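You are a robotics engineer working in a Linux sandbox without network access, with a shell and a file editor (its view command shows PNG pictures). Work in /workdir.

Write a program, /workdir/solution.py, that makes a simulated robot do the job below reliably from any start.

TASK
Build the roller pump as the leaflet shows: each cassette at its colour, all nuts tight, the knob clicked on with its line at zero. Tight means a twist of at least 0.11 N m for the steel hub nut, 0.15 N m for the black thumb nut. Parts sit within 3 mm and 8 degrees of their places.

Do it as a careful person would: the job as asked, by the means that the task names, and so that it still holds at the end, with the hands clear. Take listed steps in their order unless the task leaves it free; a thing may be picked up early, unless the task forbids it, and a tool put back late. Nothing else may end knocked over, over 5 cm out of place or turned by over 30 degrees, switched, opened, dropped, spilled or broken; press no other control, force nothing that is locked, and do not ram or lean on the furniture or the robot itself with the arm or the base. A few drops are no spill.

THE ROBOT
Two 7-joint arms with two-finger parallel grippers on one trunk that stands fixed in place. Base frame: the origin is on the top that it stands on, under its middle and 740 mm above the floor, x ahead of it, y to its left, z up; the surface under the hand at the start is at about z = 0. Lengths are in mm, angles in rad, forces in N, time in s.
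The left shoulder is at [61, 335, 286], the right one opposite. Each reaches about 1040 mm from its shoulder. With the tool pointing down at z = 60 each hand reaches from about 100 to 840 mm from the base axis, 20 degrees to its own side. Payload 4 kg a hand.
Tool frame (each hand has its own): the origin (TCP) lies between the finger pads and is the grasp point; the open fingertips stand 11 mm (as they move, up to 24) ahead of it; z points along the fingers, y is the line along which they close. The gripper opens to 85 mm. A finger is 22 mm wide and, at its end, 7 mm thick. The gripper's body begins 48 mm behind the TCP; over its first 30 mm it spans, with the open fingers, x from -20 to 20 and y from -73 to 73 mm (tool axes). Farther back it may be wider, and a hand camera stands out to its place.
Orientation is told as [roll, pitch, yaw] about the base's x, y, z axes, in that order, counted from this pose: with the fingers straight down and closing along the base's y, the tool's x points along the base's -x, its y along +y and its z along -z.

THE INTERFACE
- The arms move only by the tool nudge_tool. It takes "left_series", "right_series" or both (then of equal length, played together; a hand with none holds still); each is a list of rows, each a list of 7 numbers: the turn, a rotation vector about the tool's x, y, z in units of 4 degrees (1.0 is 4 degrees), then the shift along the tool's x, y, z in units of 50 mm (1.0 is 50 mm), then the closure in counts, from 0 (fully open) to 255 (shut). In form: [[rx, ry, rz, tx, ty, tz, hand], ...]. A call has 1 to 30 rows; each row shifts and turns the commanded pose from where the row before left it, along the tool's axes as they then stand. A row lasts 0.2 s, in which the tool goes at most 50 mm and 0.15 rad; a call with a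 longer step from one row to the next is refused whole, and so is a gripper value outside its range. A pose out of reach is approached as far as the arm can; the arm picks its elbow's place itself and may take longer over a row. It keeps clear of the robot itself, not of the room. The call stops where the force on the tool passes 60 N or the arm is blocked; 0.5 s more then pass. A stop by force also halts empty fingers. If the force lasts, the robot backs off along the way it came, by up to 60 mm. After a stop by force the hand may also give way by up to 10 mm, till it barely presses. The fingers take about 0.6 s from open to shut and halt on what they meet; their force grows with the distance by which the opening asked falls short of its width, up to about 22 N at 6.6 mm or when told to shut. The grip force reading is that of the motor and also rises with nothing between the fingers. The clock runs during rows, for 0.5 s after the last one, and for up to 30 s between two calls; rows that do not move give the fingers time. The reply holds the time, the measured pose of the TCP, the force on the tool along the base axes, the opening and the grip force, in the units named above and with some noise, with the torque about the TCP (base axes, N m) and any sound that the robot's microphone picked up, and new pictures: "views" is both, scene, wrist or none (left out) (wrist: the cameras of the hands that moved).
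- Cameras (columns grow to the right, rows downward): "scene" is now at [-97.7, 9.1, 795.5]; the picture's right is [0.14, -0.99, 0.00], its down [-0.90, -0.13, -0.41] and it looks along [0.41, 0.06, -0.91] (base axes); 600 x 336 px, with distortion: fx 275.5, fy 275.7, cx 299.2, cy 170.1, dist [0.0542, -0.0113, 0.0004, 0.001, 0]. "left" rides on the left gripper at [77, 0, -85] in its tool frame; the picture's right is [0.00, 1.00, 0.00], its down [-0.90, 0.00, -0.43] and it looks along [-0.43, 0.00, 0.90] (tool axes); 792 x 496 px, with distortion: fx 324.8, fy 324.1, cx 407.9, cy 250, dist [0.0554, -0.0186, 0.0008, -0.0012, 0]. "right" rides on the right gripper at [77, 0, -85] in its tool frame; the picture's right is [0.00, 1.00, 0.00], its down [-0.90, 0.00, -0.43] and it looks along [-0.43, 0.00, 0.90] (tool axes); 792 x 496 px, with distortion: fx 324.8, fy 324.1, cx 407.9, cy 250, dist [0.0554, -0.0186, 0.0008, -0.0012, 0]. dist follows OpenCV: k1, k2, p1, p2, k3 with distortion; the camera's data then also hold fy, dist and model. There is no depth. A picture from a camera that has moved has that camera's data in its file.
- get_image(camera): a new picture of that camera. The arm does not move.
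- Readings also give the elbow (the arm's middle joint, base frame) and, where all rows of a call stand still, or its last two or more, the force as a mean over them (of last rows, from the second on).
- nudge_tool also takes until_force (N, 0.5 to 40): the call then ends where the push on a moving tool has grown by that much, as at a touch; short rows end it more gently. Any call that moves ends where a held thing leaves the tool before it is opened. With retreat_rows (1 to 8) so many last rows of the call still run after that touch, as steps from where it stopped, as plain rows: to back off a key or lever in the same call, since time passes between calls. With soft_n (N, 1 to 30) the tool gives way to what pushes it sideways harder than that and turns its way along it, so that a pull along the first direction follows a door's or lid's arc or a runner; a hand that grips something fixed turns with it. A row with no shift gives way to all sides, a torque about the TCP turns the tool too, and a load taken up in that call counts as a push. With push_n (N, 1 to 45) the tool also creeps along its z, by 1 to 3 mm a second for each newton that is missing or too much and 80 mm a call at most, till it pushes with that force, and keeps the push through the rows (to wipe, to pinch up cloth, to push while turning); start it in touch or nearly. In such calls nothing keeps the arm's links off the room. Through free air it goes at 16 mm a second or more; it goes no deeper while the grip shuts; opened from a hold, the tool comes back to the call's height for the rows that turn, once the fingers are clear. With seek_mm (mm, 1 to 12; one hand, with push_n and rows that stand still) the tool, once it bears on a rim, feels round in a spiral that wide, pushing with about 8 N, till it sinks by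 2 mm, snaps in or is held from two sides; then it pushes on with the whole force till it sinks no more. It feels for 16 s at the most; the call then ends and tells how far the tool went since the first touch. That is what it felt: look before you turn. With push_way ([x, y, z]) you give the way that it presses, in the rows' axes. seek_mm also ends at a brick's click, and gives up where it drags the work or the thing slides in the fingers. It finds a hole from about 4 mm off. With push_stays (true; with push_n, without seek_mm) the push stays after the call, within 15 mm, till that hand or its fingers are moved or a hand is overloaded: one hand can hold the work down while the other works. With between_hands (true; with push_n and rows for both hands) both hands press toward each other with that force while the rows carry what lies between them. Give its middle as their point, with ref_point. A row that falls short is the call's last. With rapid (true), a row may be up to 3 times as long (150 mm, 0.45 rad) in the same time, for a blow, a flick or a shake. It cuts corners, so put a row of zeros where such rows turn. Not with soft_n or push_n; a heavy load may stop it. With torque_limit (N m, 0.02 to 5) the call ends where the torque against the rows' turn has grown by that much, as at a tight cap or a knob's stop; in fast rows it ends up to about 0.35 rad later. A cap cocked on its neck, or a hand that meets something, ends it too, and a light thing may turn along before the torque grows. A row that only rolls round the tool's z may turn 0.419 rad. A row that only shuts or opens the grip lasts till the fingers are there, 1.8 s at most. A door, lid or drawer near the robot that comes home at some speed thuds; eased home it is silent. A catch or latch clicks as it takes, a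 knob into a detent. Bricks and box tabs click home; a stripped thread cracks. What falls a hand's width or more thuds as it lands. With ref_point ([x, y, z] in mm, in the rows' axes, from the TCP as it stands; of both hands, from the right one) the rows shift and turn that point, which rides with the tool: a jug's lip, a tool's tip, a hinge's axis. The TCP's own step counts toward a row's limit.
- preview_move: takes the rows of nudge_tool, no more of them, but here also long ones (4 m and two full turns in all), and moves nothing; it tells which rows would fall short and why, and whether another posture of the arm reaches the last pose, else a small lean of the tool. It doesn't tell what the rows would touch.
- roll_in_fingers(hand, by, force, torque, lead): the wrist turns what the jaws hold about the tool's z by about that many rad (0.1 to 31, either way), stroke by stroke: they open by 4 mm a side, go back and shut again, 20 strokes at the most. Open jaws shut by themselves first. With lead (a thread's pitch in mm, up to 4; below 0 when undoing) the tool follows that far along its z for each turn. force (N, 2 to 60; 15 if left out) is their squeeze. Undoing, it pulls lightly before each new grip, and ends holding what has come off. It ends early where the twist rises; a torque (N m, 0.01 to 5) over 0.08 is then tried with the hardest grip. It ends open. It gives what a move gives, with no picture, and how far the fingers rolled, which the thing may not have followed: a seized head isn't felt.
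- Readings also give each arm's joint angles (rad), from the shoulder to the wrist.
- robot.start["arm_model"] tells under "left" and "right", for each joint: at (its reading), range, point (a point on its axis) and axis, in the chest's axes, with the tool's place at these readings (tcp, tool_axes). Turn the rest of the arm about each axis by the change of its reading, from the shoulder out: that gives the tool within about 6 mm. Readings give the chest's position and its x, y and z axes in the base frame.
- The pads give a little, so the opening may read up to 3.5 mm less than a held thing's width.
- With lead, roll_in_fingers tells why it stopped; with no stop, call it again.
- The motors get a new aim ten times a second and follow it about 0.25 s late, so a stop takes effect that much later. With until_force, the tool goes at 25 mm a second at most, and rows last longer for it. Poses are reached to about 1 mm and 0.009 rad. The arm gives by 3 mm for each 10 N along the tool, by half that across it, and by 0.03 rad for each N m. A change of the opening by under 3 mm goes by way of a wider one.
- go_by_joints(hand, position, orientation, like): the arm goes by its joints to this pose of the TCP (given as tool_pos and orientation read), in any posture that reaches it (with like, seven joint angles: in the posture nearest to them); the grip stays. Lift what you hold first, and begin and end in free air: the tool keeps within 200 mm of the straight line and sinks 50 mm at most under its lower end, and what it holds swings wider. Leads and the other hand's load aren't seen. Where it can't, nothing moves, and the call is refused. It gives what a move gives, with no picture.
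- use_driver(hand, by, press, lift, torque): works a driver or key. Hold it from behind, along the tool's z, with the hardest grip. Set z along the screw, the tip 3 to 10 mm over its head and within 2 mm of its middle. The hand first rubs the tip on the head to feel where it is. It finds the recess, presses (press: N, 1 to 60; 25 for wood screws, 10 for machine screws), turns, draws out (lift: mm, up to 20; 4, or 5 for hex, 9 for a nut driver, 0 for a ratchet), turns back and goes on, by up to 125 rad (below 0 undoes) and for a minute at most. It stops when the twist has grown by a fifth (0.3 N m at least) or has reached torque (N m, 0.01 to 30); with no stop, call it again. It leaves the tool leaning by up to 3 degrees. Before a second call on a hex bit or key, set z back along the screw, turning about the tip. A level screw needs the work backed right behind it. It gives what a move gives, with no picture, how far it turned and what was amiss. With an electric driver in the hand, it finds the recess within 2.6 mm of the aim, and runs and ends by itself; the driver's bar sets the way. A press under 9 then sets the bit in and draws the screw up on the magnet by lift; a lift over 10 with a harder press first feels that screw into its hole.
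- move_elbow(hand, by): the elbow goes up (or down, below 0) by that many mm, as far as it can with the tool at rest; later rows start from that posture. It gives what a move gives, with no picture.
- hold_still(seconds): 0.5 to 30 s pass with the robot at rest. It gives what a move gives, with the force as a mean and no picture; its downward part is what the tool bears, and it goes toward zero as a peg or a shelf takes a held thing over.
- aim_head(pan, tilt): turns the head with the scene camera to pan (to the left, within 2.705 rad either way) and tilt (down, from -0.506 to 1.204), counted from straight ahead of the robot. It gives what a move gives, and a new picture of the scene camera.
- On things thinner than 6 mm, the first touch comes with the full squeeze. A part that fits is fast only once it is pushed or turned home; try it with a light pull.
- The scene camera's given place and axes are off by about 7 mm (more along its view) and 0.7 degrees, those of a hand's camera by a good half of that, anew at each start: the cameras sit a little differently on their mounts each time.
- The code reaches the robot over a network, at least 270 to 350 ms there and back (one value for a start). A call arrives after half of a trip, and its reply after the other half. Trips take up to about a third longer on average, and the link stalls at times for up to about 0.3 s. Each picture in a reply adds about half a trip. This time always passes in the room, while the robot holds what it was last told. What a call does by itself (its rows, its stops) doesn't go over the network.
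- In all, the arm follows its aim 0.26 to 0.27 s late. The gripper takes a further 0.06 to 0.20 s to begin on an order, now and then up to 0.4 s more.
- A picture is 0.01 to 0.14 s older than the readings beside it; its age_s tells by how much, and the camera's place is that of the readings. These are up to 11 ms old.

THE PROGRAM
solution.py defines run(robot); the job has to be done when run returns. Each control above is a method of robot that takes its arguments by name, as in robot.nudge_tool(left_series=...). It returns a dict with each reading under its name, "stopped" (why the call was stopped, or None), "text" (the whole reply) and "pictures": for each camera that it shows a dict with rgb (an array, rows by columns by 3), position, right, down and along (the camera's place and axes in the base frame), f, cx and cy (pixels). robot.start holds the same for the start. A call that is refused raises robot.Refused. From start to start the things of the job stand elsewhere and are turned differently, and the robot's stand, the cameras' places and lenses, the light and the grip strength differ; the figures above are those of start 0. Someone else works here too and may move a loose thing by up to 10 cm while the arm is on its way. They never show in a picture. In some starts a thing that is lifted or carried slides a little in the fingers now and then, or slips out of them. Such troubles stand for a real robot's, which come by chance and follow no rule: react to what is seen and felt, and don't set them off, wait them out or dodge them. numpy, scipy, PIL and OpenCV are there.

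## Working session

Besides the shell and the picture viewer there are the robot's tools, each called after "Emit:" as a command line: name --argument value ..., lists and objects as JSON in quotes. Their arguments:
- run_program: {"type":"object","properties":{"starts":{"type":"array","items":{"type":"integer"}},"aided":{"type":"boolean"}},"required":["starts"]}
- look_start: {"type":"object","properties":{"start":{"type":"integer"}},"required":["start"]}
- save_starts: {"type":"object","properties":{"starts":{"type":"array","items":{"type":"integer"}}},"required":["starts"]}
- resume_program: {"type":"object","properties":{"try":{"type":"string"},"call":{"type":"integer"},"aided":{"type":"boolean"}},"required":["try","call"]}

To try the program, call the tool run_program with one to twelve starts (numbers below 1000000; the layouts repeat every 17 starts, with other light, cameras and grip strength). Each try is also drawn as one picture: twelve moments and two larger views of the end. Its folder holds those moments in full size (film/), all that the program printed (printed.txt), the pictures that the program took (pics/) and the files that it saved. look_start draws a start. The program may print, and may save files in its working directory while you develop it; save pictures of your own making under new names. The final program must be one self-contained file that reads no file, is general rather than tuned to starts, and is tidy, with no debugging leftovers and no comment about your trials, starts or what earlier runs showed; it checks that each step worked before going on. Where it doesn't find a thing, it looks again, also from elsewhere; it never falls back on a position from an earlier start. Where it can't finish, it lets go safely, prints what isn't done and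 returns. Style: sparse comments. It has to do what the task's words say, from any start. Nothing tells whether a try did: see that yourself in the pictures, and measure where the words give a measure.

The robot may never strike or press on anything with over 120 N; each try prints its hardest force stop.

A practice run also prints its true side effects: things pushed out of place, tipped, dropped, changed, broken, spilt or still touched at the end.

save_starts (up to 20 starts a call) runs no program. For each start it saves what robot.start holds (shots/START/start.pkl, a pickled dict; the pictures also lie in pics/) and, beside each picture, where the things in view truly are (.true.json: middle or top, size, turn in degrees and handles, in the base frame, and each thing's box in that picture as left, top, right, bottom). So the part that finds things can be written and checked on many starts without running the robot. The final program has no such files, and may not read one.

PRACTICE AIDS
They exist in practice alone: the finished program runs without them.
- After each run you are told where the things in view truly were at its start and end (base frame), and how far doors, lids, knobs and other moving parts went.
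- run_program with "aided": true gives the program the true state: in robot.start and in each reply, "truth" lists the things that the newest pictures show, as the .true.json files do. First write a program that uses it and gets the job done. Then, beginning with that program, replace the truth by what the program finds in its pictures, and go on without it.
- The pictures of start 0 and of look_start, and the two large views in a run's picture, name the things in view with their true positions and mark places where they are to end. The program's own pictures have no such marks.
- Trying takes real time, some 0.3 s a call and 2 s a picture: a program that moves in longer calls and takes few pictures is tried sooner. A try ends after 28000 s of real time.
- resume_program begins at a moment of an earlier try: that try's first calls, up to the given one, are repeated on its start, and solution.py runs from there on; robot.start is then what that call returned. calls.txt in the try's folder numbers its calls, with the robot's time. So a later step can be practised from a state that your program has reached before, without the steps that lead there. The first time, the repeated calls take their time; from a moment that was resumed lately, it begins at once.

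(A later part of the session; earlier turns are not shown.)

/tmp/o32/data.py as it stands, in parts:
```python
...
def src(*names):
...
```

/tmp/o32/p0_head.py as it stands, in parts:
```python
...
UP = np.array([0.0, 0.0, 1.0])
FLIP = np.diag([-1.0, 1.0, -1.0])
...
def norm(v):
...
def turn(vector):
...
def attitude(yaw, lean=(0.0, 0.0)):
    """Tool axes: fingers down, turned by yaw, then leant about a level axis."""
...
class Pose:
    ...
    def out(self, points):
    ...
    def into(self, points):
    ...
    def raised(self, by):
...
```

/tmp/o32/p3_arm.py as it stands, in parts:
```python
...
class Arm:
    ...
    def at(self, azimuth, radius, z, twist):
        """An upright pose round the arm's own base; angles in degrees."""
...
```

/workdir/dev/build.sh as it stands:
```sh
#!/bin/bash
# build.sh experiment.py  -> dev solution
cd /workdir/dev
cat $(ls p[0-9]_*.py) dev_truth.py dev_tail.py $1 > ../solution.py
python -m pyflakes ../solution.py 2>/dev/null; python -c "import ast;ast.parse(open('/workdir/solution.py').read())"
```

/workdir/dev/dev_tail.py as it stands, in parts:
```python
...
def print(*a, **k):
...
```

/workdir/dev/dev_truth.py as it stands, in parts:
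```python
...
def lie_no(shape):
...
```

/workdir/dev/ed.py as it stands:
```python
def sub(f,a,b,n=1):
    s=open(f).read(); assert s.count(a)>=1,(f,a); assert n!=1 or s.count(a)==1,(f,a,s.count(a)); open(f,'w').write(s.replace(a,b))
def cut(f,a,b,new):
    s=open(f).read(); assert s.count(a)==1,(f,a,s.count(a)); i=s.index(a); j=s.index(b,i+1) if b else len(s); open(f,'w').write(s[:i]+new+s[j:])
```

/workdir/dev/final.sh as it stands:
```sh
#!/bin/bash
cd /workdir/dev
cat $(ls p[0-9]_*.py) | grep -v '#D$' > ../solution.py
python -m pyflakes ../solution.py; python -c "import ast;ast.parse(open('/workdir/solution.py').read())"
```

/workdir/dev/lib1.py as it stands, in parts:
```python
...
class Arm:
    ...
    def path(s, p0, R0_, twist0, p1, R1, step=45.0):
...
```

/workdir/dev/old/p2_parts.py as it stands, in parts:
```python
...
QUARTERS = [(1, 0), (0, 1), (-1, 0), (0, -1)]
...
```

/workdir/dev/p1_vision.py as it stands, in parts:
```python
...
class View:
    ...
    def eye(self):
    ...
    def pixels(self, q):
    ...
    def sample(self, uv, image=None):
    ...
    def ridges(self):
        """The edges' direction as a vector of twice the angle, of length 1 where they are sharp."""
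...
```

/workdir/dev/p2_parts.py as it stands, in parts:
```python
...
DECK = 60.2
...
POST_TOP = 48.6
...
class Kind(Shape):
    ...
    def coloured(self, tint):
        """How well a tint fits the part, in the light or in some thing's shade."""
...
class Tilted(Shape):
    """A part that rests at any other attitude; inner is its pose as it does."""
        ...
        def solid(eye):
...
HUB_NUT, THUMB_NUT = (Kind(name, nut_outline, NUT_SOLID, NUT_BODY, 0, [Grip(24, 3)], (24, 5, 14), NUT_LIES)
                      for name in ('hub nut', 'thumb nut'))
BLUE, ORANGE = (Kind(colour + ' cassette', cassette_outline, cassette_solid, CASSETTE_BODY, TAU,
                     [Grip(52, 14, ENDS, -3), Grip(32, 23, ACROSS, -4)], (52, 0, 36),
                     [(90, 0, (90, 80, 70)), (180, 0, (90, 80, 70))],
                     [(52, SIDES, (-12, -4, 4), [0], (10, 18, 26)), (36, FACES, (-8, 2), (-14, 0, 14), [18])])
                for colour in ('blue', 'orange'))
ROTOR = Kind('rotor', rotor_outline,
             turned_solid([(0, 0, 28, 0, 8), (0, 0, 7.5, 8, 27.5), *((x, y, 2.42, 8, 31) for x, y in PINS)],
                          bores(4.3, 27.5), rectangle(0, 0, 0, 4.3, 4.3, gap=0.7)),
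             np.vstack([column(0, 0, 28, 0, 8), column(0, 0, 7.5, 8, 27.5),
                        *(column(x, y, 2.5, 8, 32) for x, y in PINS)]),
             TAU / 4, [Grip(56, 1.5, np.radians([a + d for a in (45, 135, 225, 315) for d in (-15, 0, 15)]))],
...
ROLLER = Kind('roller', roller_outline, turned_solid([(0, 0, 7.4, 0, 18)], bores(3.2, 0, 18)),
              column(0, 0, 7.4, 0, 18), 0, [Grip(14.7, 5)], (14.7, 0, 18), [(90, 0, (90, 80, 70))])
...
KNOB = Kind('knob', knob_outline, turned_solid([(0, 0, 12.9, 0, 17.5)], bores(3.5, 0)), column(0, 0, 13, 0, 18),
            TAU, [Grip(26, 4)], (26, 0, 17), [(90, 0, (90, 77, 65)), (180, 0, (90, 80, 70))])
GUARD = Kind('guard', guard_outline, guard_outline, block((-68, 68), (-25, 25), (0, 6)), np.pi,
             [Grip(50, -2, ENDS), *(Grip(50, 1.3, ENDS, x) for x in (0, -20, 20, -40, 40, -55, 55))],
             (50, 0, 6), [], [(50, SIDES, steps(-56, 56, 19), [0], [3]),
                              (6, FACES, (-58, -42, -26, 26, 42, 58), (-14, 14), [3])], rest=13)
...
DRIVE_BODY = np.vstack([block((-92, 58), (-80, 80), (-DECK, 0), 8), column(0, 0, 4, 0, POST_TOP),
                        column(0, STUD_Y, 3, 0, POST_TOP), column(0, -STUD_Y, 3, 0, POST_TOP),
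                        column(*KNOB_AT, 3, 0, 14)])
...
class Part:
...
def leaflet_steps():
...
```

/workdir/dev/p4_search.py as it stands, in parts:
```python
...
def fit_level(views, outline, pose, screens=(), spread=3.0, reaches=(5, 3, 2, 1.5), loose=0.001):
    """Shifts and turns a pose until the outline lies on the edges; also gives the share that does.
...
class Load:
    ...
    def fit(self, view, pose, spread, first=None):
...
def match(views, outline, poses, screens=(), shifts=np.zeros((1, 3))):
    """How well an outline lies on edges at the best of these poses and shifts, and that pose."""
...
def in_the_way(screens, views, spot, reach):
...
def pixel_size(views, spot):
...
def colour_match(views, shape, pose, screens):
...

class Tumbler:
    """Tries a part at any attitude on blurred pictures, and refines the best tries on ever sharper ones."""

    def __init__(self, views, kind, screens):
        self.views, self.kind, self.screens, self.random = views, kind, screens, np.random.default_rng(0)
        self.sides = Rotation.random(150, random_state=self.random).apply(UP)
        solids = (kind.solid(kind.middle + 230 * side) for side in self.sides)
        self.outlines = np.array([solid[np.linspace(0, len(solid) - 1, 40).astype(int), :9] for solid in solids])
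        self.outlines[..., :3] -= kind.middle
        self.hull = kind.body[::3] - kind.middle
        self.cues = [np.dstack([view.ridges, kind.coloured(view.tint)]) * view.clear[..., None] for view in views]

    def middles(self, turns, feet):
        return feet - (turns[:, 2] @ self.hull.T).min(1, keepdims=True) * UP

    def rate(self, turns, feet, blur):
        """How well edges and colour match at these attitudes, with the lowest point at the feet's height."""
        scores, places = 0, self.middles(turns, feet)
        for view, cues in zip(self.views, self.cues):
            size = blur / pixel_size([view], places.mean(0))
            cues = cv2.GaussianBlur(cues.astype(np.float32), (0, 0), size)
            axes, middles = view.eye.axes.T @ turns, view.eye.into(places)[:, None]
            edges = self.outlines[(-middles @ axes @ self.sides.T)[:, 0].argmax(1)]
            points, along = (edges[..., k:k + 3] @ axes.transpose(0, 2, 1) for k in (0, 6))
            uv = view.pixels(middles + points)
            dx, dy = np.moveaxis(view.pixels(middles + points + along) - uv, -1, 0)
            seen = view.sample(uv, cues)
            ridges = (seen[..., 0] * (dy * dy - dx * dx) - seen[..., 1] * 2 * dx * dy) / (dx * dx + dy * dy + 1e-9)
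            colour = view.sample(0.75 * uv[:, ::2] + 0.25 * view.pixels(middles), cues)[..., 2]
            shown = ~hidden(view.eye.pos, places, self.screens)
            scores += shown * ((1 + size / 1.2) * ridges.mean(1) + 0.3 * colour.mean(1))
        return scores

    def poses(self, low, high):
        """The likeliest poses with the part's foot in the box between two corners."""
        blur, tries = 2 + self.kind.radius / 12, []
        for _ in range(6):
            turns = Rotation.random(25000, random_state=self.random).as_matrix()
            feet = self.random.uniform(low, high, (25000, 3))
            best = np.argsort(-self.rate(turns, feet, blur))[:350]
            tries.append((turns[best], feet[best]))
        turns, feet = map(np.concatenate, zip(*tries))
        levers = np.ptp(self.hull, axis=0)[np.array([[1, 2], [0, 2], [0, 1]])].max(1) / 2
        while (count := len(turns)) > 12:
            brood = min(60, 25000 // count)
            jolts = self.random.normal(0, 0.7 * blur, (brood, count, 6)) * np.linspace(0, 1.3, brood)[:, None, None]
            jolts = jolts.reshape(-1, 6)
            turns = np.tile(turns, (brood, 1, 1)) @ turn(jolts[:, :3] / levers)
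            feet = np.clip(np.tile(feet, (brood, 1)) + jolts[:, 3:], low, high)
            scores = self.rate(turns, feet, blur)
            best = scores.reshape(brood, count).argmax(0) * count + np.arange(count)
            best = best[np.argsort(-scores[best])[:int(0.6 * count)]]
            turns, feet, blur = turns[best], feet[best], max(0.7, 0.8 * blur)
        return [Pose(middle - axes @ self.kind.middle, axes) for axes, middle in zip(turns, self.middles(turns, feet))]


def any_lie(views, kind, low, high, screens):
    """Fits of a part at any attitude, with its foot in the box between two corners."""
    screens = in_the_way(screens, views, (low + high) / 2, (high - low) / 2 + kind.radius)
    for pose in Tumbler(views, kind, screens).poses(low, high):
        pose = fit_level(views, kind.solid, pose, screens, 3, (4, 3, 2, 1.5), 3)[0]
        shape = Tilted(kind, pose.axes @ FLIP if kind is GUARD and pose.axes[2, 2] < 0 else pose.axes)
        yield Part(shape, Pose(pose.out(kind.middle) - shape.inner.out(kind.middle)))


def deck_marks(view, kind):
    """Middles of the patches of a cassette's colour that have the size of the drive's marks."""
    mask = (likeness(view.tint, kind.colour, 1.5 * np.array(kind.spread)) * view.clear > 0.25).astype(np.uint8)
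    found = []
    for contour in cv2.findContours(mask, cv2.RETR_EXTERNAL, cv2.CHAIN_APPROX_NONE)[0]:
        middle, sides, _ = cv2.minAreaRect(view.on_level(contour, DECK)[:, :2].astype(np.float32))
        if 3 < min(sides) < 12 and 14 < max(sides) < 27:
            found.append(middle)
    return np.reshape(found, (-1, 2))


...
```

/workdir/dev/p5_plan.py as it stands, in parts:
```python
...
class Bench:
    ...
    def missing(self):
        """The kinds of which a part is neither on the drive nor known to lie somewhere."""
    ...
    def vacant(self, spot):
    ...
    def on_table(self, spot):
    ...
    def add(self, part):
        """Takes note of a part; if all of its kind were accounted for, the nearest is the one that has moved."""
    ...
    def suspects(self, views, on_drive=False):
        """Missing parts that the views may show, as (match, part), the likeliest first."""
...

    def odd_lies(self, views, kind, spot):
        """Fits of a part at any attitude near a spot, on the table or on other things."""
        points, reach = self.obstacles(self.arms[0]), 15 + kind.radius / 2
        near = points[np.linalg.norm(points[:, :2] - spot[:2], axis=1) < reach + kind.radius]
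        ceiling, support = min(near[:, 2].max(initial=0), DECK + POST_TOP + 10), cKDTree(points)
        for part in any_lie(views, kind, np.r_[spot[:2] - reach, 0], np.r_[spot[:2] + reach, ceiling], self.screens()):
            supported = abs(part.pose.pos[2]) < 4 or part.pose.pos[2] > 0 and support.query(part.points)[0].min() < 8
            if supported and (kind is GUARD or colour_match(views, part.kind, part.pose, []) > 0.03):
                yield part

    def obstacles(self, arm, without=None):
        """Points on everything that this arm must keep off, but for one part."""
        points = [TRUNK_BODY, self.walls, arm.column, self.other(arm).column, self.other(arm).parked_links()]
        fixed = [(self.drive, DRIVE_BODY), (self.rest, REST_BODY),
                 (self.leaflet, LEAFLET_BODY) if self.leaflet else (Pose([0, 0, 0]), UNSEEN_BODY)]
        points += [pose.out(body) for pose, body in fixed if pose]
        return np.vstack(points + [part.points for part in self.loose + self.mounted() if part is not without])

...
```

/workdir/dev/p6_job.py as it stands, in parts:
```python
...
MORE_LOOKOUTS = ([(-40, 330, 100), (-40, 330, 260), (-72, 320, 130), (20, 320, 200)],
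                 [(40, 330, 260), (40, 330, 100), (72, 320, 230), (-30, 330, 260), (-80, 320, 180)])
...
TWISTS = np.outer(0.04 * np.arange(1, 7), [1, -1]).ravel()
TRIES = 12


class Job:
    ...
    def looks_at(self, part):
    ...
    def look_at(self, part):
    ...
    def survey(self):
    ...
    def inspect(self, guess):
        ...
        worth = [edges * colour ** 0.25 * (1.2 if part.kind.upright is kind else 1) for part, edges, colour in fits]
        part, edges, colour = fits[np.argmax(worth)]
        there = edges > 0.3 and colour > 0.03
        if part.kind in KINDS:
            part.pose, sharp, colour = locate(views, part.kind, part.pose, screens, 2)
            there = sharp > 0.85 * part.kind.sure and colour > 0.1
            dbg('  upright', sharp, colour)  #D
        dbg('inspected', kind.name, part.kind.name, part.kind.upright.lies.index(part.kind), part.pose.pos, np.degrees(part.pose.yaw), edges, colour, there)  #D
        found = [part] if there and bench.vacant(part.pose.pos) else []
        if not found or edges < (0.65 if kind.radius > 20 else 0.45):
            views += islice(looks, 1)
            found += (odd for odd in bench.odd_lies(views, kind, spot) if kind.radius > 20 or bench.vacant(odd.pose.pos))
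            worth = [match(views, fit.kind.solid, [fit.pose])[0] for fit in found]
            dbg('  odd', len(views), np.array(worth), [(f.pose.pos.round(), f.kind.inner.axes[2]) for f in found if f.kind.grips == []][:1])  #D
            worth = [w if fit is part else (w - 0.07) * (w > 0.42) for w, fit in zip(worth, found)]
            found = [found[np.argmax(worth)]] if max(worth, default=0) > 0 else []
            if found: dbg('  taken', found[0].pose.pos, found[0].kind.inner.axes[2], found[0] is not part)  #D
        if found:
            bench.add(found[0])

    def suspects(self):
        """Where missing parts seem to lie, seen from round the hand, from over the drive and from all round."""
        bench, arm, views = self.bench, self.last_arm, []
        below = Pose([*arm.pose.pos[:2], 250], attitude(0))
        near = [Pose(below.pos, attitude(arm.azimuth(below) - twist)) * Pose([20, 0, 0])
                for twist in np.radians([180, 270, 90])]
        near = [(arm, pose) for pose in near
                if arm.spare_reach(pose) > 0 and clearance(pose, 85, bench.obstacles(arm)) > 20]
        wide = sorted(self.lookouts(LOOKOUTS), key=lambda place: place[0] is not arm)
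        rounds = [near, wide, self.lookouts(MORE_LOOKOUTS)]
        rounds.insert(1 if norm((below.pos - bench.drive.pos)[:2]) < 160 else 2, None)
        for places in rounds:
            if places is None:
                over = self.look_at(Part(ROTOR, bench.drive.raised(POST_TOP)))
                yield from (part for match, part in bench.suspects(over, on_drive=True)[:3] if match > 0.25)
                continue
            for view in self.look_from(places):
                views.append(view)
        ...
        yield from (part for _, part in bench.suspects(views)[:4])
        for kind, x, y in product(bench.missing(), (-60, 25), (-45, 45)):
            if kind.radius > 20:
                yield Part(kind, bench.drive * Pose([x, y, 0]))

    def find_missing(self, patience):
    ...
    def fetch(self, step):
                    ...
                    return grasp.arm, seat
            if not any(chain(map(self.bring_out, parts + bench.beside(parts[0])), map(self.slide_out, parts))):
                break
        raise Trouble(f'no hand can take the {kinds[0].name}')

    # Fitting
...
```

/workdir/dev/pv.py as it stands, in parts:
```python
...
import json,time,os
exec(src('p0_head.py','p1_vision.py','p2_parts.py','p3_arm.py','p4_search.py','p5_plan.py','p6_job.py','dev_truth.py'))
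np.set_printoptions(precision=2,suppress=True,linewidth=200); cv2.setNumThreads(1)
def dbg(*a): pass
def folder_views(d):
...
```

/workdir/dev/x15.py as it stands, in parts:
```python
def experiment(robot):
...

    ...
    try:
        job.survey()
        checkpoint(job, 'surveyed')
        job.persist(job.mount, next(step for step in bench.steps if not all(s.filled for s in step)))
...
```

```bash
cd /workdir/dev; cat > /tmp/edit3.py <<'EOF'
import sys; sys.path.insert(0,'/workdir/dev')
from ed import *
cut('p5_plan.py', '    def odd_lies(self', '    def obstacles(self', '''    def odd_lies(self, views, kind, spot):
        """Sound fits of a part at any attitude near a spot, on the table or on other things."""
        points, reach = self.obstacles(self.arms[0]), 20 + kind.radius / 2
        near = points[np.linalg.norm(points[:, :2] - spot[:2], axis=1) < reach + kind.radius]
        ceiling, support = min(near[:, 2].max(initial=0), DECK + POST_TOP + 10), cKDTree(points)
        stands_alone = kind.radius > 20 and kind is not GUARD
        if ceiling or stands_alone:
            low, high = np.r_[spot[:2] - reach, 0], np.r_[spot[:2] + reach, ceiling]
            for part in any_lie(views, kind, low, high, self.screens()):
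                foot, leans = part.pose.pos, support.query(part.points)[0].min() < 8
                if (foot[2] > -5 and (leans or stands_alone and foot[2] < 5) and self.on_table(foot)
                        and (kind.radius > 20 or self.vacant(foot))):
                    yield part

''')
cut('p4_search.py', 'def any_lie(', 'def deck_marks', '''def any_lie(views, kind, low, high, screens):
    """Good fits of a part at any attitude, with its foot in the box between two corners.

    A fit that is as good after a shift along the part lies on some other thing's straight edges.
    """
    screens = in_the_way(screens, views, (low + high) / 2, (high - low) / 2 + kind.radius)
    for pose in Tumbler(views, kind, screens).poses(low, high):
        pose = fit_level(views, kind.solid, pose, screens, 3, (4, 3, 2, 1.5), 3)[0]
        edges = match(views, kind.solid, [pose])[0]
        shifted = match(views, kind.solid, [pose], (), 8 * np.vstack([pose.axes.T, -pose.axes.T]))[0]
        colour = 1.0 if kind is GUARD else colour_match(views, kind, pose, [])
        dbg('    any', pose.out(kind.middle), pose.axes[2], edges, shifted, colour)  #D
        if edges > max(0.4, shifted + 0.1) and colour > 0.03:
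            shape = Tilted(kind, pose.axes @ FLIP if kind is GUARD and pose.axes[2, 2] < 0 else pose.axes)
            yield Part(shape, Pose(pose.out(kind.middle) - shape.inner.out(kind.middle)))


''')
cut('p6_job.py', '        found = [part] if there and', '    def suspects(self):', '''        found = [part] if there and bench.vacant(part.pose.pos) else []
        if not found or edges < (0.65 if kind.radius > 20 else 0.45):
            views += islice(looks, 1)
            found += bench.odd_lies(views, kind, spot) if len(views) > 2 else []
        if found:
            bench.add(max(found, key=lambda fit: match(views, fit.kind.solid, [fit.pose])[0] + 0.07 * (fit is part)))
            dbg('  taken', lie_no(bench.loose[-1].kind), bench.loose[-1].pose.pos, bench.loose[-1].kind.inner.axes[2], np.array([match(views, f.kind.solid, [f.pose])[0] for f in found]))  #D

''')
sub('p6_job.py', '''map(self.slide_out, parts))):
                break
''', '''map(self.slide_out, parts))):
                bench.loose = [part for part in bench.loose if part in upright or part not in parts]
                break
''')
EOF
python /tmp/edit3.py; cat > h2.py <<'EOF'
from pv import *
import pv
def show(*a): 
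    pv.N+=1
    if pv.N<=3: print(*[('%.2f'%x if isinstance(x,float) else x) for x in a])
pv.dbg=show
def go(vs,kind,lo,hi,scr=[]):
    pv.N=0; t=time.time(); r=list(any_lie(vs,kind,np.array(lo,float),np.array(hi,float),scr)); print('  ->',len(r),r and r[0].pose.pos,'%.1f'%(time.time()-t))
if __name__=='__main__':
    view,drive,ns=folder_views('../runs/034_start229')
    go([view(n) for n in (328,332,391)],ORANGE,[245,-510,0.],[335,-420,0.])
    view,drive,ns=folder_views('../runs/034_start235'); scr=[(drive * Pose([-17, 0, -30]), [76, 81, 31])]
    for pair in ((365,367,369),(360,369,371),(362,367,369)):
        go([view(n) for n in pair],GUARD,[260,-185,0.],[370,-75,118.],scr)
    vs=[view(n) for n in (365,367,369)]
    print('false guard'); go(vs,GUARD,[320,-100,0],[430,10,118],scr); go(vs,GUARD,[200,-90,0],[310,20,118],scr)
    for k in (HUB_NUT,THUMB_NUT,ROLLER,KNOB):
        print('false',k.name); go(vs,k,[255,-90,0],[310,-35,118],scr)
EOF
export OMP_NUM_THREADS=1 OPENBLAS_NUM_THREADS=1; time python h2.py
```

```text
    any [ 280.7  -475.77   36.54] [-0.37 -0.93  0.01] 0.60 0.30 0.90
    any [ 280.66 -475.73   36.39] [-0.37 -0.93  0.01] 0.60 0.30 0.90
    any [ 280.64 -475.72   36.31] [-0.37 -0.93  0.01] 0.60 0.30 0.90
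  -> 12 [ 280.7  -475.77   -0.93] 6.1
    any [ 294.91 -150.14   82.93] [ 0.   -0.79  0.61] 0.50 0.33 1.00
    any [ 294.92 -150.17   82.97] [-0.01  0.79  0.61] 0.50 0.33 1.00
    any [ 294.9  -150.11   82.92] [-0.    0.79  0.61] 0.50 0.33 1.00
  -> 11 [ 294.91 -150.14   61.02] 7.0
    any [ 308.84 -183.26   87.49] [ 0.86  0.24 -0.45] 0.34 0.34 1.00
    any [ 296.47 -180.88   64.36] [-0.73  0.52  0.45] 0.39 0.39 1.00
    any [ 297.44 -177.08   67.55] [-0.73  0.52  0.45] 0.37 0.37 1.00
  -> 0 [] 7.0
    any [ 295.46 -148.98   83.9 ] [-0.01  0.79  0.62] 0.47 0.30 1.00
    any [ 296.04 -150.99   81.32] [-0.03  0.78  0.62] 0.45 0.28 1.00
    any [ 309.6  -105.76  102.47] [-0.16 -0.98  0.14] 0.32 0.31 1.00
  -> 2 [ 295.46 -148.98   61.69] 6.7
false guard
    any [431.52 -99.65  63.23] [ 0.35 -0.86 -0.38] 0.49 0.46 1.00
    any [ 430.85 -101.26   65.44] [ 0.62  0.68 -0.38] 0.44 0.43 1.00
    any [428.97 -97.85  68.14] [-0.51 -0.79 -0.35] 0.47 0.48 1.00
  -> 0 [] 6.6
    any [307.94 -89.21  78.65] [0.65 0.73 0.2 ] 0.21 0.21 1.00
    any [310.35 -57.77  92.81] [-0.94  0.25  0.22] 0.21 0.21 1.00
    any [309.91 -77.75  88.13] [-0.87 -0.46  0.2 ] 0.20 0.20 1.00
  -> 0 [] 6.4
false hub nut
    any [294.69 -40.31  70.19] [ 0.94  0.23 -0.26] 0.26 0.21 0.00
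    any [292.37 -38.42  62.21] [-0.23 -0.93  0.29] 0.23 0.19 0.60
    any [299.28 -40.08  67.85] [ 0.53 -0.79  0.3 ] 0.23 0.20 0.77
  -> 0 [] 5.3
false thumb nut
    any [299.5  -40.24  68.88] [ 0.87 -0.41  0.26] 0.28 0.24 0.00
    any [299.51 -40.24  68.89] [ 0.87 -0.41  0.26] 0.28 0.24 0.00
    any [299.63 -40.34  69.37] [ 0.54 -0.8   0.26] 0.28 0.23 0.00
  -> 0 [] 5.3
false roller
    any [289.58 -36.04  59.53] [0.67 0.69 0.27] 0.30 0.30 0.78
    any [289.5  -41.19  59.2 ] [0.67 0.69 0.27] 0.34 0.27 0.85
    any [289.47 -39.49  59.33] [0.2  0.94 0.28] 0.32 0.28 0.83
  -> 0 [] 5.3
false knob
    any [292.89 -41.44  70.92] [-0.65 -0.71  0.27] 0.29 0.24 0.00
    any [291.47 -40.07  66.32] [ 0.67 -0.68  0.29] 0.24 0.23 0.00
    any [291.31 -43.89  65.77] [0.95 0.1  0.3 ] 0.24 0.22 0.00
  -> 0 [] 5.2
real	1m2.576s
user	0m55.276s
sys	0m6.225s
```

```bash
cd /workdir/dev; python - <<'EOF'
from ed import *
sub('p4_search.py', '''            scores += shown * ((1 + size / 1.2) * ridges.mean(1) + 0.3 * colour.mean(1))
''', '''            weights = 1.4 - np.abs(edges[..., 6])  # edges along x are the longest, and tell the least
            scores += shown * ((1 + size / 1.2) * np.average(ridges, 1, weights) + 0.3 * colour.mean(1))
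''')
EOF
cat > h3.py <<'EOF'
from pv import *
import pv,sys
s=src('p4_search.py'); i=s.index('class Tumbler'); j=s.index('def any_lie')
exec(s[i:j].replace('1.4 - np.abs',sys.argv[1]+' - np.abs').replace('0.3 * colour',sys.argv[2]+' * colour'),vars(pv))
view,drive,ns=folder_views('../runs/034_start235'); scr=[(drive * Pose([-17, 0, -30]), [76, 81, 31])]; out=[]
for pair in ((365,367,369),(360,369,371),(362,367,369),(360,362,371),(360,367,371),(362,365,369)):
    out.append(len(list(any_lie([view(n) for n in pair],GUARD,np.array([260,-185,0.]),np.array([370,-75,118.]),scr))))
print(sys.argv[1:],out)
EOF
export OMP_NUM_THREADS=1 OPENBLAS_NUM_THREADS=1; (python h3.py 100 0.3; python h3.py 1.4 0.0) & (python h3.py 1.4 0.3; python h3.py 1.15 0.1); wait
```

```text
['100', '0.3'] [11, 0, 0, 4, 0, 12]
['1.4', '0.3'] [0, 0, 0, 0, 0, 0]
['1.4', '0.0'] [0, 0, 0, 0, 0, 1]
['1.15', '0.1'] [0, 0, 0, 0, 0, 0]
```

```bash
cd /workdir/dev; cat > /tmp/edit4.py <<'EOF'
import sys; sys.path.insert(0,'/workdir/dev')
from ed import *
cut('p4_search.py', 'class Tumbler:', 'def deck_marks', '''class Tumbler:
    """Lowers a part at any attitude onto the things round a spot, and compares it with ever sharper pictures."""
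    CELL, CELLS = 3.0, 111

    def __init__(self, views, kind, spot, points):
        self.views, self.kind, self.spot, self.random = views, kind, spot[:2], np.random.default_rng(0)
        self.sides = Rotation.random(150, random_state=self.random).apply(UP)
        solids = (kind.solid(kind.middle + 230 * side) for side in self.sides)
        self.outlines = np.array([solid[np.linspace(0, len(solid) - 1, 40).astype(int), :9] for solid in solids])
        self.outlines[..., :3] -= kind.middle
        self.hull = self.random.permutation(kind.body)[:150] - kind.middle
        self.cues = [np.dstack([view.ridges, kind.coloured(view.tint)]) * view.clear[..., None] for view in views]
        heights, low = np.zeros((self.CELLS, self.CELLS), np.float32), points[points[:, 2] < 130]
        np.maximum.at(heights, self.cells(low), low[:, 2])
        # The broad tops alone, without the posts.
        self.heights = cv2.dilate(cv2.erode(cv2.dilate(heights, np.ones((5, 5))), np.ones((9, 9))), np.ones((3, 3)))

    def cells(self, points):
        cells = np.clip((points[..., :2] - self.spot) / self.CELL + self.CELLS / 2, 0, self.CELLS - 1).astype(int)
        return cells[..., 0], cells[..., 1]

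    def middles(self, turns, shifts):
        """Where its middle comes to rest at these attitudes and shifts from the spot."""
        places, hull = shifts + [*self.spot, 0], self.hull @ turns.transpose(0, 2, 1)
        return places + (self.heights[self.cells(places[:, None] + hull)] - hull[..., 2]).max(1, keepdims=True) * UP

    def rate(self, turns, shifts, blur):
        scores, places = 0, self.middles(turns, shifts)
        for view, cues in zip(self.views, self.cues):
            size = blur / pixel_size([view], places.mean(0))
            cues = cv2.GaussianBlur(cues.astype(np.float32), (0, 0), size)
            axes, middles = view.eye.axes.T @ turns, view.eye.into(places)[:, None]
            edges = self.outlines[(-middles @ axes @ self.sides.T)[:, 0].argmax(1)]
            points, along = (edges[..., k:k + 3] @ axes.transpose(0, 2, 1) for k in (0, 6))
            uv = view.pixels(middles + points)
            dx, dy = np.moveaxis(view.pixels(middles + points + along) - uv, -1, 0)
            seen = view.sample(uv, cues)
            ridges = (seen[..., 0] * (dy * dy - dx * dx) - seen[..., 1] * 2 * dx * dy) / (dx * dx + dy * dy + 1e-9)
            colour = view.sample(0.75 * uv[:, ::2] + 0.25 * view.pixels(middles), cues)[..., 2]
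            scores += (1 + size / 1.2) * ridges.mean(1) + 0.3 * colour.mean(1)
        return scores

    def poses(self, reach):
        """The likeliest poses within reach of the spot."""
        blur, bounds, tries = 2 + self.kind.radius / 12, np.array([reach, reach, 5]), []
        for _ in range(5):
            turns = Rotation.random(25000, random_state=self.random).as_matrix()
            shifts = self.random.uniform(-bounds, bounds, (25000, 3))
            best = np.argsort(-self.rate(turns, shifts, blur))[:400]
            tries.append((turns[best], shifts[best]))
        turns, shifts = map(np.concatenate, zip(*tries))
        levers = self.kind.half[np.array([[1, 2], [0, 2], [0, 1]])].max(1)
        while (count := len(turns)) > 16:
            brood = min(60, 25000 // count)
            jolts = self.random.normal(0, 0.7 * blur, (brood, count, 6)) * np.linspace(0, 1.3, brood)[:, None, None]
            jolts = jolts.reshape(-1, 6)
            turns = np.tile(turns, (brood, 1, 1)) @ turn(jolts[:, :3] / levers)
            shifts = np.clip(np.tile(shifts, (brood, 1)) + jolts[:, 3:], -bounds, bounds)
            scores = self.rate(turns, shifts, blur)
            best = scores.reshape(brood, count).argmax(0) * count + np.arange(count)
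            best = best[np.argsort(-scores[best])[:int(0.6 * count)]]
            turns, shifts, blur = turns[best], shifts[best], max(0.7, 0.8 * blur)
        middles = self.middles(turns, shifts)
        return [Pose(middle - axes @ self.kind.middle, axes) for axes, middle in zip(turns, middles)]


def any_lie(views, kind, spot, points, screens):
    """Good fits near a spot of a part at any attitude.

    A fit that is as good after a shift along the part lies on some other thing's straight edges.
    """
    for pose in Tumbler(views, kind, spot, points).poses(20 + kind.radius / 2):
        pose = fit_level(views, kind.solid, pose, screens, 3, (4, 3, 2, 1.5), 3)[0]
        edges = match(views, kind.solid, [pose])[0]
        shifted = match(views, kind.solid, [pose], (), 8 * np.vstack([pose.axes.T, -pose.axes.T]))[0]
        colour = 1.0 if kind is GUARD else colour_match(views, kind, pose, [])
        dbg('    any', pose.out(kind.middle), pose.axes[2], edges, shifted, colour)  #D
        if edges > max(0.4, shifted + 0.1) and colour > 0.03:
            shape = Tilted(kind, pose.axes @ FLIP if kind is GUARD and pose.axes[2, 2] < 0 else pose.axes)
            yield Part(shape, Pose(pose.out(kind.middle) - shape.inner.out(kind.middle)))


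''')
cut('p5_plan.py', '    def odd_lies(self', '    def obstacles(self', '''    def odd_lies(self, views, kind, spot):
        """Sound fits of a part at any attitude near a spot; but for the bulky ones it has to lean on something."""
        points, bulky = self.obstacles(self.arms[0]), kind.radius > 20 and kind is not GUARD
        support = cKDTree(points)
        if bulky or support.query(spot)[0] < 2 * kind.radius + 25:
            for part in any_lie(views, kind, spot, points, self.screens()):
                foot, leans = part.pose.pos, support.query(part.points)[0].min() < 8
                if (bulky or leans) and self.on_table(foot) and (kind.radius > 20 or self.vacant(foot)):
                    yield part

''')
EOF
python /tmp/edit4.py; cat > h3.py <<'EOF'
from pv import *
import pv,sys
s=src('p4_search.py'); i=s.index('class Tumbler'); j=s.index('def any_lie'); s=s[i:j]
for a in sys.argv[1:]: s=s.replace(*a.split('=>'))
exec(s,vars(pv))
view,drive,ns=folder_views('../runs/034_start235'); scr=[(drive * Pose([-17, 0, -30]), [76, 81, 31])]; out=[]
pts=np.vstack([drive.out(DRIVE_BODY)]+[(drive*st.pose).out(st.kind.body) for st in sum(leaflet_steps(),[])[:9]]); t=time.time()
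for pair in ((365,367,369),(360,369,371),(362,367,369),(360,362,371),(360,367,371),(362,365,369)):
    r=list(any_lie([view(n) for n in pair],GUARD,np.array([315,-130,0.]),pts,scr)); out.append((len(r),r and r[0].pose.pos.round().tolist()))
print(sys.argv[1:],out,time.time()-t)
EOF
export OMP_NUM_THREADS=1 OPENBLAS_NUM_THREADS=1; python h3.py & python h3.py '0.3 * colour=>0.1 * colour'; wait
```

```text
[] [(11, [295.0, -150.0, 61.0]), (0, []), (8, [295.0, -149.0, 62.0]), (11, [296.0, -149.0, 62.0]), (5, [295.0, -149.0, 61.0]), (11, [295.0, -148.0, 63.0])] 45.78302454948425
['0.3 * colour=>0.1 * colour'] [(11, [295.0, -150.0, 61.0]), (0, []), (5, [295.0, -149.0, 62.0]), (11, [296.0, -149.0, 62.0]), (4, [295.0, -149.0, 61.0]), (11, [295.0, -148.0, 63.0])] 46.884592056274414
```

```bash
cd /workdir/dev; python - <<'EOF'
from ed import *
sub('x15.py','''        job.survey()
''','''        more = [list(rows) for rows in MORE_LOOKOUTS]
        for rows in MORE_LOOKOUTS: rows.clear()
        job.survey()
        for rows, kept in zip(MORE_LOOKOUTS, more): rows += kept
''')
EOF
./build.sh x15.py
```

```text
(no output)
```

Emit:
resume_program --try "034_start235" --call 442 --aided true

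```text
start 235: the program ran to its end; ended at 1982 s after 182 calls; force stops 0; side effects: none; picture: runs/037_start235/film.png
truly, at the start (base frame, mm): pump rotor middle [126.0, 189.0, 16.0], turned 23.0 degrees; pump roller middle [220.0, 72.0, 9.0], turned 177.0 degrees; pump roller middle [209.0, 230.0, 9.0], turned -70.0 degrees; pump roller middle [193.0, 107.0, 9.0], turned -115.0 degrees; pump roller middle [366.0, 150.0, 9.0], turned -30.0 degrees; rotor plate middle [370.0, 69.0, 7.0], turned -31.0 degrees; blue hose cassette middle [271.0, -251.0, 18.0], turned 86.0 degrees; orange hose cassette middle [170.0, -387.0, 18.0], turned 99.0 degrees; pump guard middle [375.0, -281.0, 16.0], turned -80.0 degrees; steel hub nut middle [478.0, 202.0, 7.0], turned 129.0 degrees; black thumb nut middle [398.0, -394.0, 7.0], turned -145.0 degrees; black thumb nut middle [470.0, -394.0, 7.0], turned 6.0 degrees; speed knob middle [360.0, 231.0, 9.0], turned 119.0 degrees; pump drive middle [323.0, -100.0, 54.0], turned -90.0 degrees; leaflet middle [550.0, -141.0, 133.0], turned -89.0 degrees; guard rest middle [375.0, -281.0, 7.0], turned -80.0 degrees
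truly, at the end (base frame, mm): pump rotor middle [340.0, -100.0, 77.0], turned -2.0 degrees; pump roller middle [361.0, -101.0, 79.0], turned -122.0 degrees; rotor plate middle [340.0, -100.0, 96.0], turned -91.0 degrees; blue hose cassette middle [341.0, -63.0, 78.0], turned 91.0 degrees; orange hose cassette middle [340.0, -137.0, 78.0], turned -90.0 degrees; pump guard middle [340.0, -100.0, 99.0], turned 90.0 degrees; steel hub nut middle [340.0, -100.0, 110.0], turned -168.0 degrees; black thumb nut middle [398.0, -394.0, 7.0], turned -145.0 degrees; black thumb nut middle [470.0, -394.0, 7.0], turned 6.0 degrees; speed knob middle [360.0, 231.0, 9.0], turned 119.0 degrees; leaflet middle [550.0, -141.0, 133.0], turned -89.0 degrees; guard rest middle [375.0, -281.0, 7.0], turned -80.0 degrees
open: ['thumb nut', 'thumb nut', 'knob']
```

```bash
cd /workdir/runs/037_start235; grep -v "move_elbow\|    any" dbg.txt | cut -c1-240 | head -70
```

```text
[16 1399] leaflet score 0.84
[16 1399] leaflet edges 0.63 [1. 3. 0.]
[31 1437] calibrated [-0.87 -4.13  0.    2.48  1.35 -5.16  0.    0.   -0.    2.83 -1.11 -6.26 -0.    0.    0.  ] 0.88
[31 1437] calibrated [-0.88 -4.14  0.    3.27  1.84 -4.38 -0.   -0.   -0.    3.3  -1.16 -6.06 -0.01  0.    0.  ] 0.98
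[31 1437] leaflet score 0.83
[31 1437] leaflet edges 0.70 [-3.  3.  0.]
[31 1437] CHECKPOINT surveyed
[33 1447] suspect guard [131.72 329.22  22.6 ]
[43 1475]   upright 0.08 0.53
[43 1475] inspected guard guard 0 [124.04 306.73  11.83] 77.42 0.16 0.53 False
[45 1484] suspect guard [424.54 -86.41  25.53]
[49 1496]   upright 0.23 0.11
[49 1496] inspected guard guard 0 [427.57 -93.19  13.  ] 90.81 0.23 0.11 False
[57 1532] suspect guard [399.97 -90.69 116.94]
[61 1571]   upright 0.24 0.00
[61 1571] inspected guard guard 0 [390.9  -94.56 101.17] 88.73 0.24 0.00 False
[66 1597] suspect guard [59.64  1.84  5.58]
[70 1611]   upright 0.13 0.76
[70 1611] inspected guard guard 0 [37.25 -7.49  9.18] 104.69 0.09 0.76 False
[70 1611] risk 1.46 [ 1.29  0.14  0.3   2.21 -0.51  0.88 -1.16]
[72 1618] suspect guard [328.49  -0.98  25.52]
[76 1638]   upright 0.03 0.32
[76 1638] inspected guard guard 0 [316.68  -6.31  14.58] 13.45 0.06 0.32 False
[87 1684] suspect guard [ 740.56 -563.26   25.91]
[93 1702]   upright 0.28 0.85
[93 1702] inspected guard guard 0 [ 746.77 -533.56   12.46] 90.08 0.31 0.85 False
[93 1702] suspect guard [ 738.94 -594.03   27.66]
[97 1715]   upright 0.27 0.82
[97 1715] inspected guard guard 0 [ 745.79 -564.75   14.01] 90.09 0.30 0.82 False
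[117 1785] suspect guard [ 745.39 -500.75   20.8 ]
[119 1795]   upright 0.22 0.18
[119 1795] inspected guard guard 0 [ 735.67 -477.91   19.54] 85.92 0.27 0.18 False
[123 1812] suspect guard [ 748.47 -584.79   13.57]
[127 1828]   upright 0.28 0.80
[127 1828] inspected guard guard 0 [ 746.41 -549.28   12.58] 89.99 0.31 0.80 False
[127 1828] suspect guard [ 746.67 -546.14   15.17]
[131 1842]   upright 0.27 0.80
[131 1842] inspected guard guard 0 [ 746.07 -520.23   12.73] 90.03 0.30 0.80 False
[133 1848] suspect guard [ 746.63 -518.5    15.24]
[135 1863]   upright 0.25 0.28
[135 1863] inspected guard guard 0 [ 755.25 -534.63    3.57] 88.03 0.31 0.28 False
[135 1863] suspect guard [ 746.99 -489.23   14.9 ]
[137 1866]   upright 0.21 0.26
[137 1866] inspected guard guard 0 [ 741.81 -471.67    6.42] 90.01 0.25 0.26 False
[137 1866] suspect guard [ 279.99 -145.18   60.2 ]
[141 1878]   upright 0.21 0.77
[141 1878] inspected guard guard 0 [ 301.08 -153.85   70.09] 98.09 0.22 0.77 False
[143 1886]   taken -1 [ 295.23 -148.26   59.77] [-0.   -0.79  0.61] [0.55 0.55 0.55 0.55 0.55 0.55 0.55 0.55 0.55 0.55 0.55]
[143 1886] pick guard -1 [ 295.23 -148.26   59.77] right -3.89 6 [ 9.36 38.93] 94.66
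[145 1902] sight [0.19 0.28 0.  ] 0.06 0.66 0.09
[147 1904] close [ 0.06 -1.09  0.  ] 0.17 0.78
[150 1909] shut 6.00 [-0.07 -0.53  0.3 ] [-0.03 -0.3   0.27]
[150 1909] held [48.2  12.98 59.45] [ 5.34 -0.24 -7.46] [ 0.06  7.55 -0.32] 0.52
   <154 nudge_tool> stopped in row 16 (right hand): the force on the tool changed by as much as was asked; the commanded pose now lies on the row's line, as far along as the tool got
[154 1921] set down [252.5  127.5    8.87] [ 0.21 -0.35 -2.86] [-0.4  0.8  0. ]
[160 1933]   upright 0.62 0.81
[160 1933] inspected guard guard 0 [251.14 129.15  -0.  ] 62.63 0.72 0.81 True
[160 1933]   taken 0 [251.14 129.15  -0.  ] [0. 0. 1.] [0.62]
[161 1936] pick guard 0 [251.14 129.15  -0.  ] left 11.78 50 [0. 0.] 250.94
[165 1952] sight [0.16 0.56 0.  ] -0.04 0.64 0.73
[167 1954] close [-0.07 -0.21 -0.  ] -0.02 0.93
[170 1959] shut 50.20 [ 0.23 -0.39 -0.61] [ 0.07 -0.23  0.58]
[170 1959] held [ 0.2   0.15 21.77] [-0.14 -0.02  0.38] [ 0.   -0.1   0.01] 0.83
[173 1966] in hand [ 0.75 -0.02 -0.24] [-0.   -0.22 -0.  ] 0.87
[173 1966] drive [ 0.11 -0.04 -0.  ] -0.06 0.56
[176 1969] in hand [-0.31 -0.03  0.1 ] [0.   0.1  0.02] 0.82
   <178 nudge_tool> stopped in row 7 (left hand): the force on the tool changed by as much as was asked; the commanded pose now lies on the row's line, as far along as the tool got
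[178 1974] felt [ 0.31 -0.63 -0.04] [0.  0.5 0.7]
[181 1978] on post (array([ 0.11, -0.14, -0.  ]), np.float64(0.1), np.float64(0.47))
open: ['thumb nut', 'thumb nut', 'knob']
```

```bash
cd /workdir/runs/037_start235; tail -n 1 dbg.txt; ls pics/*.png | wc -l; ls -la --time-style=full-iso pics | sed -n '4,200p' | awk '{print $7,$9}' | grep png | sed -n '1~8p' | cut -c1-8,19-; uptime; cd /workdir/dev; python - <<'EOF'
from ed import *
sub('p6_job.py', '''                over = self.look_at(Part(ROTOR, bench.drive.raised(POST_TOP)))
                yield from (part for match, part in bench.suspects(over, on_drive=True)[:3] if match > 0.25)
                continue
''', '''                yield from self.suspects_on_drive()
                continue
''')
sub('p6_job.py', '''        for kind, x, y in product(bench.missing(), (-60, 25), (-45, 45)):
            if kind.radius > 20:
                yield Part(kind, bench.drive * Pose([x, y, 0]))
''', '''        for kind, spot in product(bench.missing(), bench.drive.out(QUARTERS)):
            if kind.radius > 20:
                yield Part(kind, Pose(spot, bench.drive.axes))

    def suspects_on_drive(self):
        bench = self.bench
        views = list(islice(self.looks_at(Part(ROTOR, bench.drive.raised(POST_TOP))), 3))
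        for kind, spot in product(bench.missing(), bench.drive.out(QUARTERS)):
            if kind.radius > 20 and len(views) > 2:
                yield from islice(bench.odd_lies(views, kind, spot), 1)
        yield from (part for match, part in bench.suspects(views[:2], on_drive=True)[:3] if match > 0.25)
''')
sub('p6_job.py', '''TRIES = 12
''', '''QUARTERS = [(x, y, 0) for x in (-60, 25) for y in (-45, 45)]
TRIES = 12
''')
EOF
./build.sh x7.py; export OMP_NUM_THREADS=1 OPENBLAS_NUM_THREADS=1; (python mock.py 9 | tail -n 2; timeout 100 python t_stat.py plain 6 | tail -n 3) & timeout 150 python t_stat.py tipped 30 | tail -n 4; wait
```

```text
cpu 195.688183472
73
00:00:00 501_left.png
00:00:00 519_right.png
00:00:00 545_left.png
00:00:00 562_left.png
00:00:00 581_left.png
00:00:00 602_right.png
00:00:00 621_right.png
00:00:00 637_right.png
00:00:00 655_right.png
00:00:00 687_left.png
 22:11:20 up 10:03,  0 users,  load average: 0.02, 0.18, 0.25
open: []
cpu 15.966168642044067 t 504.9999999999947 lifts 8
(3, ['RISKinf', 'RISKinf', 'RISKinf', 'RISKinf', 'l:move roller0', 'RISKinf', 'r:move orange cassette0', 'RISKinf', 'RISK1.7', 'r:move thumb nut0'], 27)
(4, ['RISKinf', 'l:move blue cassette0', 'l:move orange cassette0', 'r:move thumb nut0', 'RISKinf'], 28)
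(5, ['RISK1.6', 'RISKinf', 'l:move roller0', 'RISK2.0', 'RISKinf', 'r:move blue cassette0', 'RISKinf', 'r:move orange cassette0', 'RISKinf', 'RISKinf', 'RISKinf'], 32)
(8, True, 'guard', 0, array([ 177., -183.]), 32, ['l:move guard0', 'RISKinf'], 5)
(10, True, 'thumb nut', 3, array([ 363., -506.]), 75, ['r:turn thumb nut3', 'r:turn thumb nut2', 'RISKinf'], 14)
(13, True, 'thumb nut', 3, array([282., -97.]), 5, ['RISKinf', 'r:turn thumb nut3', 'l:turn thumb nut2'], 28)
(14, True, 'roller', 1, array([176.,   3.]), 64, ['l:move roller1', 'r:turn roller1', 'RISKinf'], 10)
```

```bash
cd /workdir/dev; grep -n "load" t_stat.py t_edge.py t_plan.py | grep -v pickle | cut -c1-260
```

```text
t_stat.py:22:        b.loose.remove(g.part); a.load=g.part; job.g=g; a.width=g.width
t_stat.py:24:        g=job.g; goal=place*g.tool; trav(a,goal.raised(90)); a.suppose([goal,goal.backed(45).raised(60)]); a.load=None
t_stat.py:46:        trav(a,goal.raised(90)); a.suppose([goal,goal.raised(90)]); a.load=None; seat.filled=True
t_plan.py:6:        D=load('../runs/007_start%d'%i); return D[1],D[2]
t_plan.py:9:        for t in json.load(open(f'../shots/{i}/pics/000_{c}.true.json'))['things']: T[(t['name'],tuple(t['centre']))]=t
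```

```bash
cd /workdir/dev; sed -i 's/a.load=g.part;/a.load=G["Part"](g.part.kind,g.tool.inverse());/' t_stat.py; head -n 5 t_stat.py | cut -c1-200; export OMP_NUM_THREADS=1 OPENBLAS_NUM_THREADS=1; (timeout 70 python -u t_stat.py plain 8 | tail -n 8 | cut -c1-200) & timeout 70 python -u t_stat.py tipped 30 | tail -n 12| cut -c1-200; wait; ./final.sh; cd ..; awk 'length>120' solution.py; grep -n "dbg\|#D\|checkpoint\|report(" solution.py; md5sum solution.py
```

```text
"""Planning statistics: plain builds, and tipped parts at random places."""
from data import *
import json,time,os,multiprocessing as mp
os.environ['OMP_NUM_THREADS']='1'
exec(src('p0_head.py','p1_vision.py','p2_parts.py','p3_arm.py','p4_search.py','p5_plan.py','p6_job.py','dev_truth.py'))
13b31e5cd51cffaf6b1449206986d49a  solution.py
multiprocessing.pool.RemoteTraceback: 
"""
Traceback (most recent call last):
  File "/workdir/dev/t_stat.py", line 59, in plain
    while not all(s.filled for s in step): job.mount(step)
                                           ~~~~~~~~~^^^^^^
  File "/workdir/dev/t_stat.py", line 45, in mount
    a,seat=job.fetch(step); g=job.g; goal=b.seating(a,seat,g.width,g.tool)[1]*g.tool
           ~~~~~~~~~^^^^^^
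  File "<string>", line 2114, in fetch
  File "/workdir/dev/t_stat.py", line 22, in pick
    b.loose.remove(g.part); a.load=G["Part"](g.part.kind,g.tool.inverse()); job.g=g; a.width=g.width
                                   ^
NameError: name 'G' is not defined. Did you mean: 'g'?
"""

The above exception was the direct cause of the following exception:

Traceback (most recent call last):
  File "/workdir/dev/t_stat.py", line 82, in <module>
    for r in P.imap(plain,[*range(15),16]): print(r,flush=True)
             ~~~~~~^^^^^^^^^^^^^^^^^^^^^^^
NameError: name 'G' is not defined
multiprocessing.pool.RemoteTraceback: 
"""
Traceback (most recent call last):
  File "/workdir/dev/t_stat.py", line 76, in tipped
    try: job.mount(step); job.park(job.last_arm)
         ~~~~~~~~~^^^^^^
  File "/workdir/dev/t_stat.py", line 45, in mount
    a,seat=job.fetch(step); g=job.g; goal=b.seating(a,seat,g.width,g.tool)[1]*g.tool
           ~~~~~~~~~^^^^^^
  File "<string>", line 2116, in fetch
  File "<string>", line 2071, in bring_out
  File "/workdir/dev/t_stat.py", line 22, in pick
    b.loose.remove(g.part); a.load=G["Part"](g.part.kind,g.tool.inverse()); job.g=g; a.width=g.width
                                   ^
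NameError: name 'G' is not defined. Did you mean: 'g'?
"""

The above exception was the direct cause of the following exception:

Traceback (most recent call last):
  File "/workdir/dev/t_stat.py", line 85, in <module>
    for r in P.imap(tipped,[int(a) for a in sys.argv[2:]] if len(sys.argv)>3 else range(int(sys.argv[2]))):
             ~~~~~~^^^^^^^^^^^^^^^^^^^^^^^^^^^^^^^^^^^^^^^^^^^^^^^^^^^^^^^^^^^^^^^^^^^^^^^^^^^^^^^^^^^^^^^
NameError: name 'G' is not defined
python3.13: No module named pyflakes
```

```bash
cd /workdir/dev; sed -i 's/G\["Part"\]/Part/' t_stat.py; export OMP_NUM_THREADS=1 OPENBLAS_NUM_THREADS=1; timeout 75 python -u t_stat.py plain 2>&1 | cut -c1-200; timeout 60 python -u t_stat.py tipped 30 2>&1| cut -c1-200
```

```text
(0, [], 6)
(1, ['r:move roller0', 'l:move orange cassette0', 'r:move thumb nut0'], 10)
(2, ['r:move plate0', 'l:move blue cassette0', 'r:move orange cassette0'], 8)
(3, ['l:move roller0', 'r:move orange cassette0', 'r:move thumb nut0'], 8)
(4, ['l:move blue cassette0', 'l:move orange cassette0', 'r:move thumb nut0'], 10)
(5, ['l:move roller0', 'r:move blue cassette0', 'r:move orange cassette0'], 9)
(6, ['r:move blue cassette0', 'r:move orange cassette0'], 8)
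(7, ['l:move roller0', 'r:move orange cassette0'], 8)
(8, ['l:move roller0', 'r:move orange cassette0'], 8)
(9, ['l:move plate0', 'r:move blue cassette0', 'r:move orange cassette0'], 8)
(10, ['l:move roller0', 'r:move orange cassette0', 'r:move guard0'], 8)
(11, ['l:move rotor0', 'r:move orange cassette0', 'r:move thumb nut0'], 8)
(12, ['r:move blue cassette0', 'r:move orange cassette0'], 7)
(13, ['r:move roller0', 'r:move roller0', 'l:move orange cassette0', 'r:move thumb nut0', 'r:move thumb nut0'], 13)
(14, ['r:move orange cassette0'], 7)
(16, ['r:move blue cassette0', 'r:move orange cassette0'], 7)
```

```bash
cd /workdir; python - <<'EOF'
import ast,builtins,symtable
s=open('solution.py').read(); G={}; exec(s,G)
def walk(t):
    for y in t.get_symbols():
        if y.is_global() and y.is_referenced() and y.get_name() not in G and not hasattr(builtins,y.get_name()): print('UNDEFINED',t.get_name(),y.get_name())
    for c in t.get_children(): walk(c)
walk(symtable.symtable(s,'s','exec'))
import re
for n in G:
    if not n.startswith('__') and len(re.findall(r'\b'+n+r'\b',s))<2: print('unused',n)
EOF
cp solution.py dev/final_v3.py; mkdir -p dev/old38; cp dev/p[0-9]_*.py dev/old38/; wc -l solution.py
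```

```text
UNDEFINED top x
UNDEFINED top y
UNDEFINED top z
UNDEFINED top a
UNDEFINED top d
2283 solution.py
```

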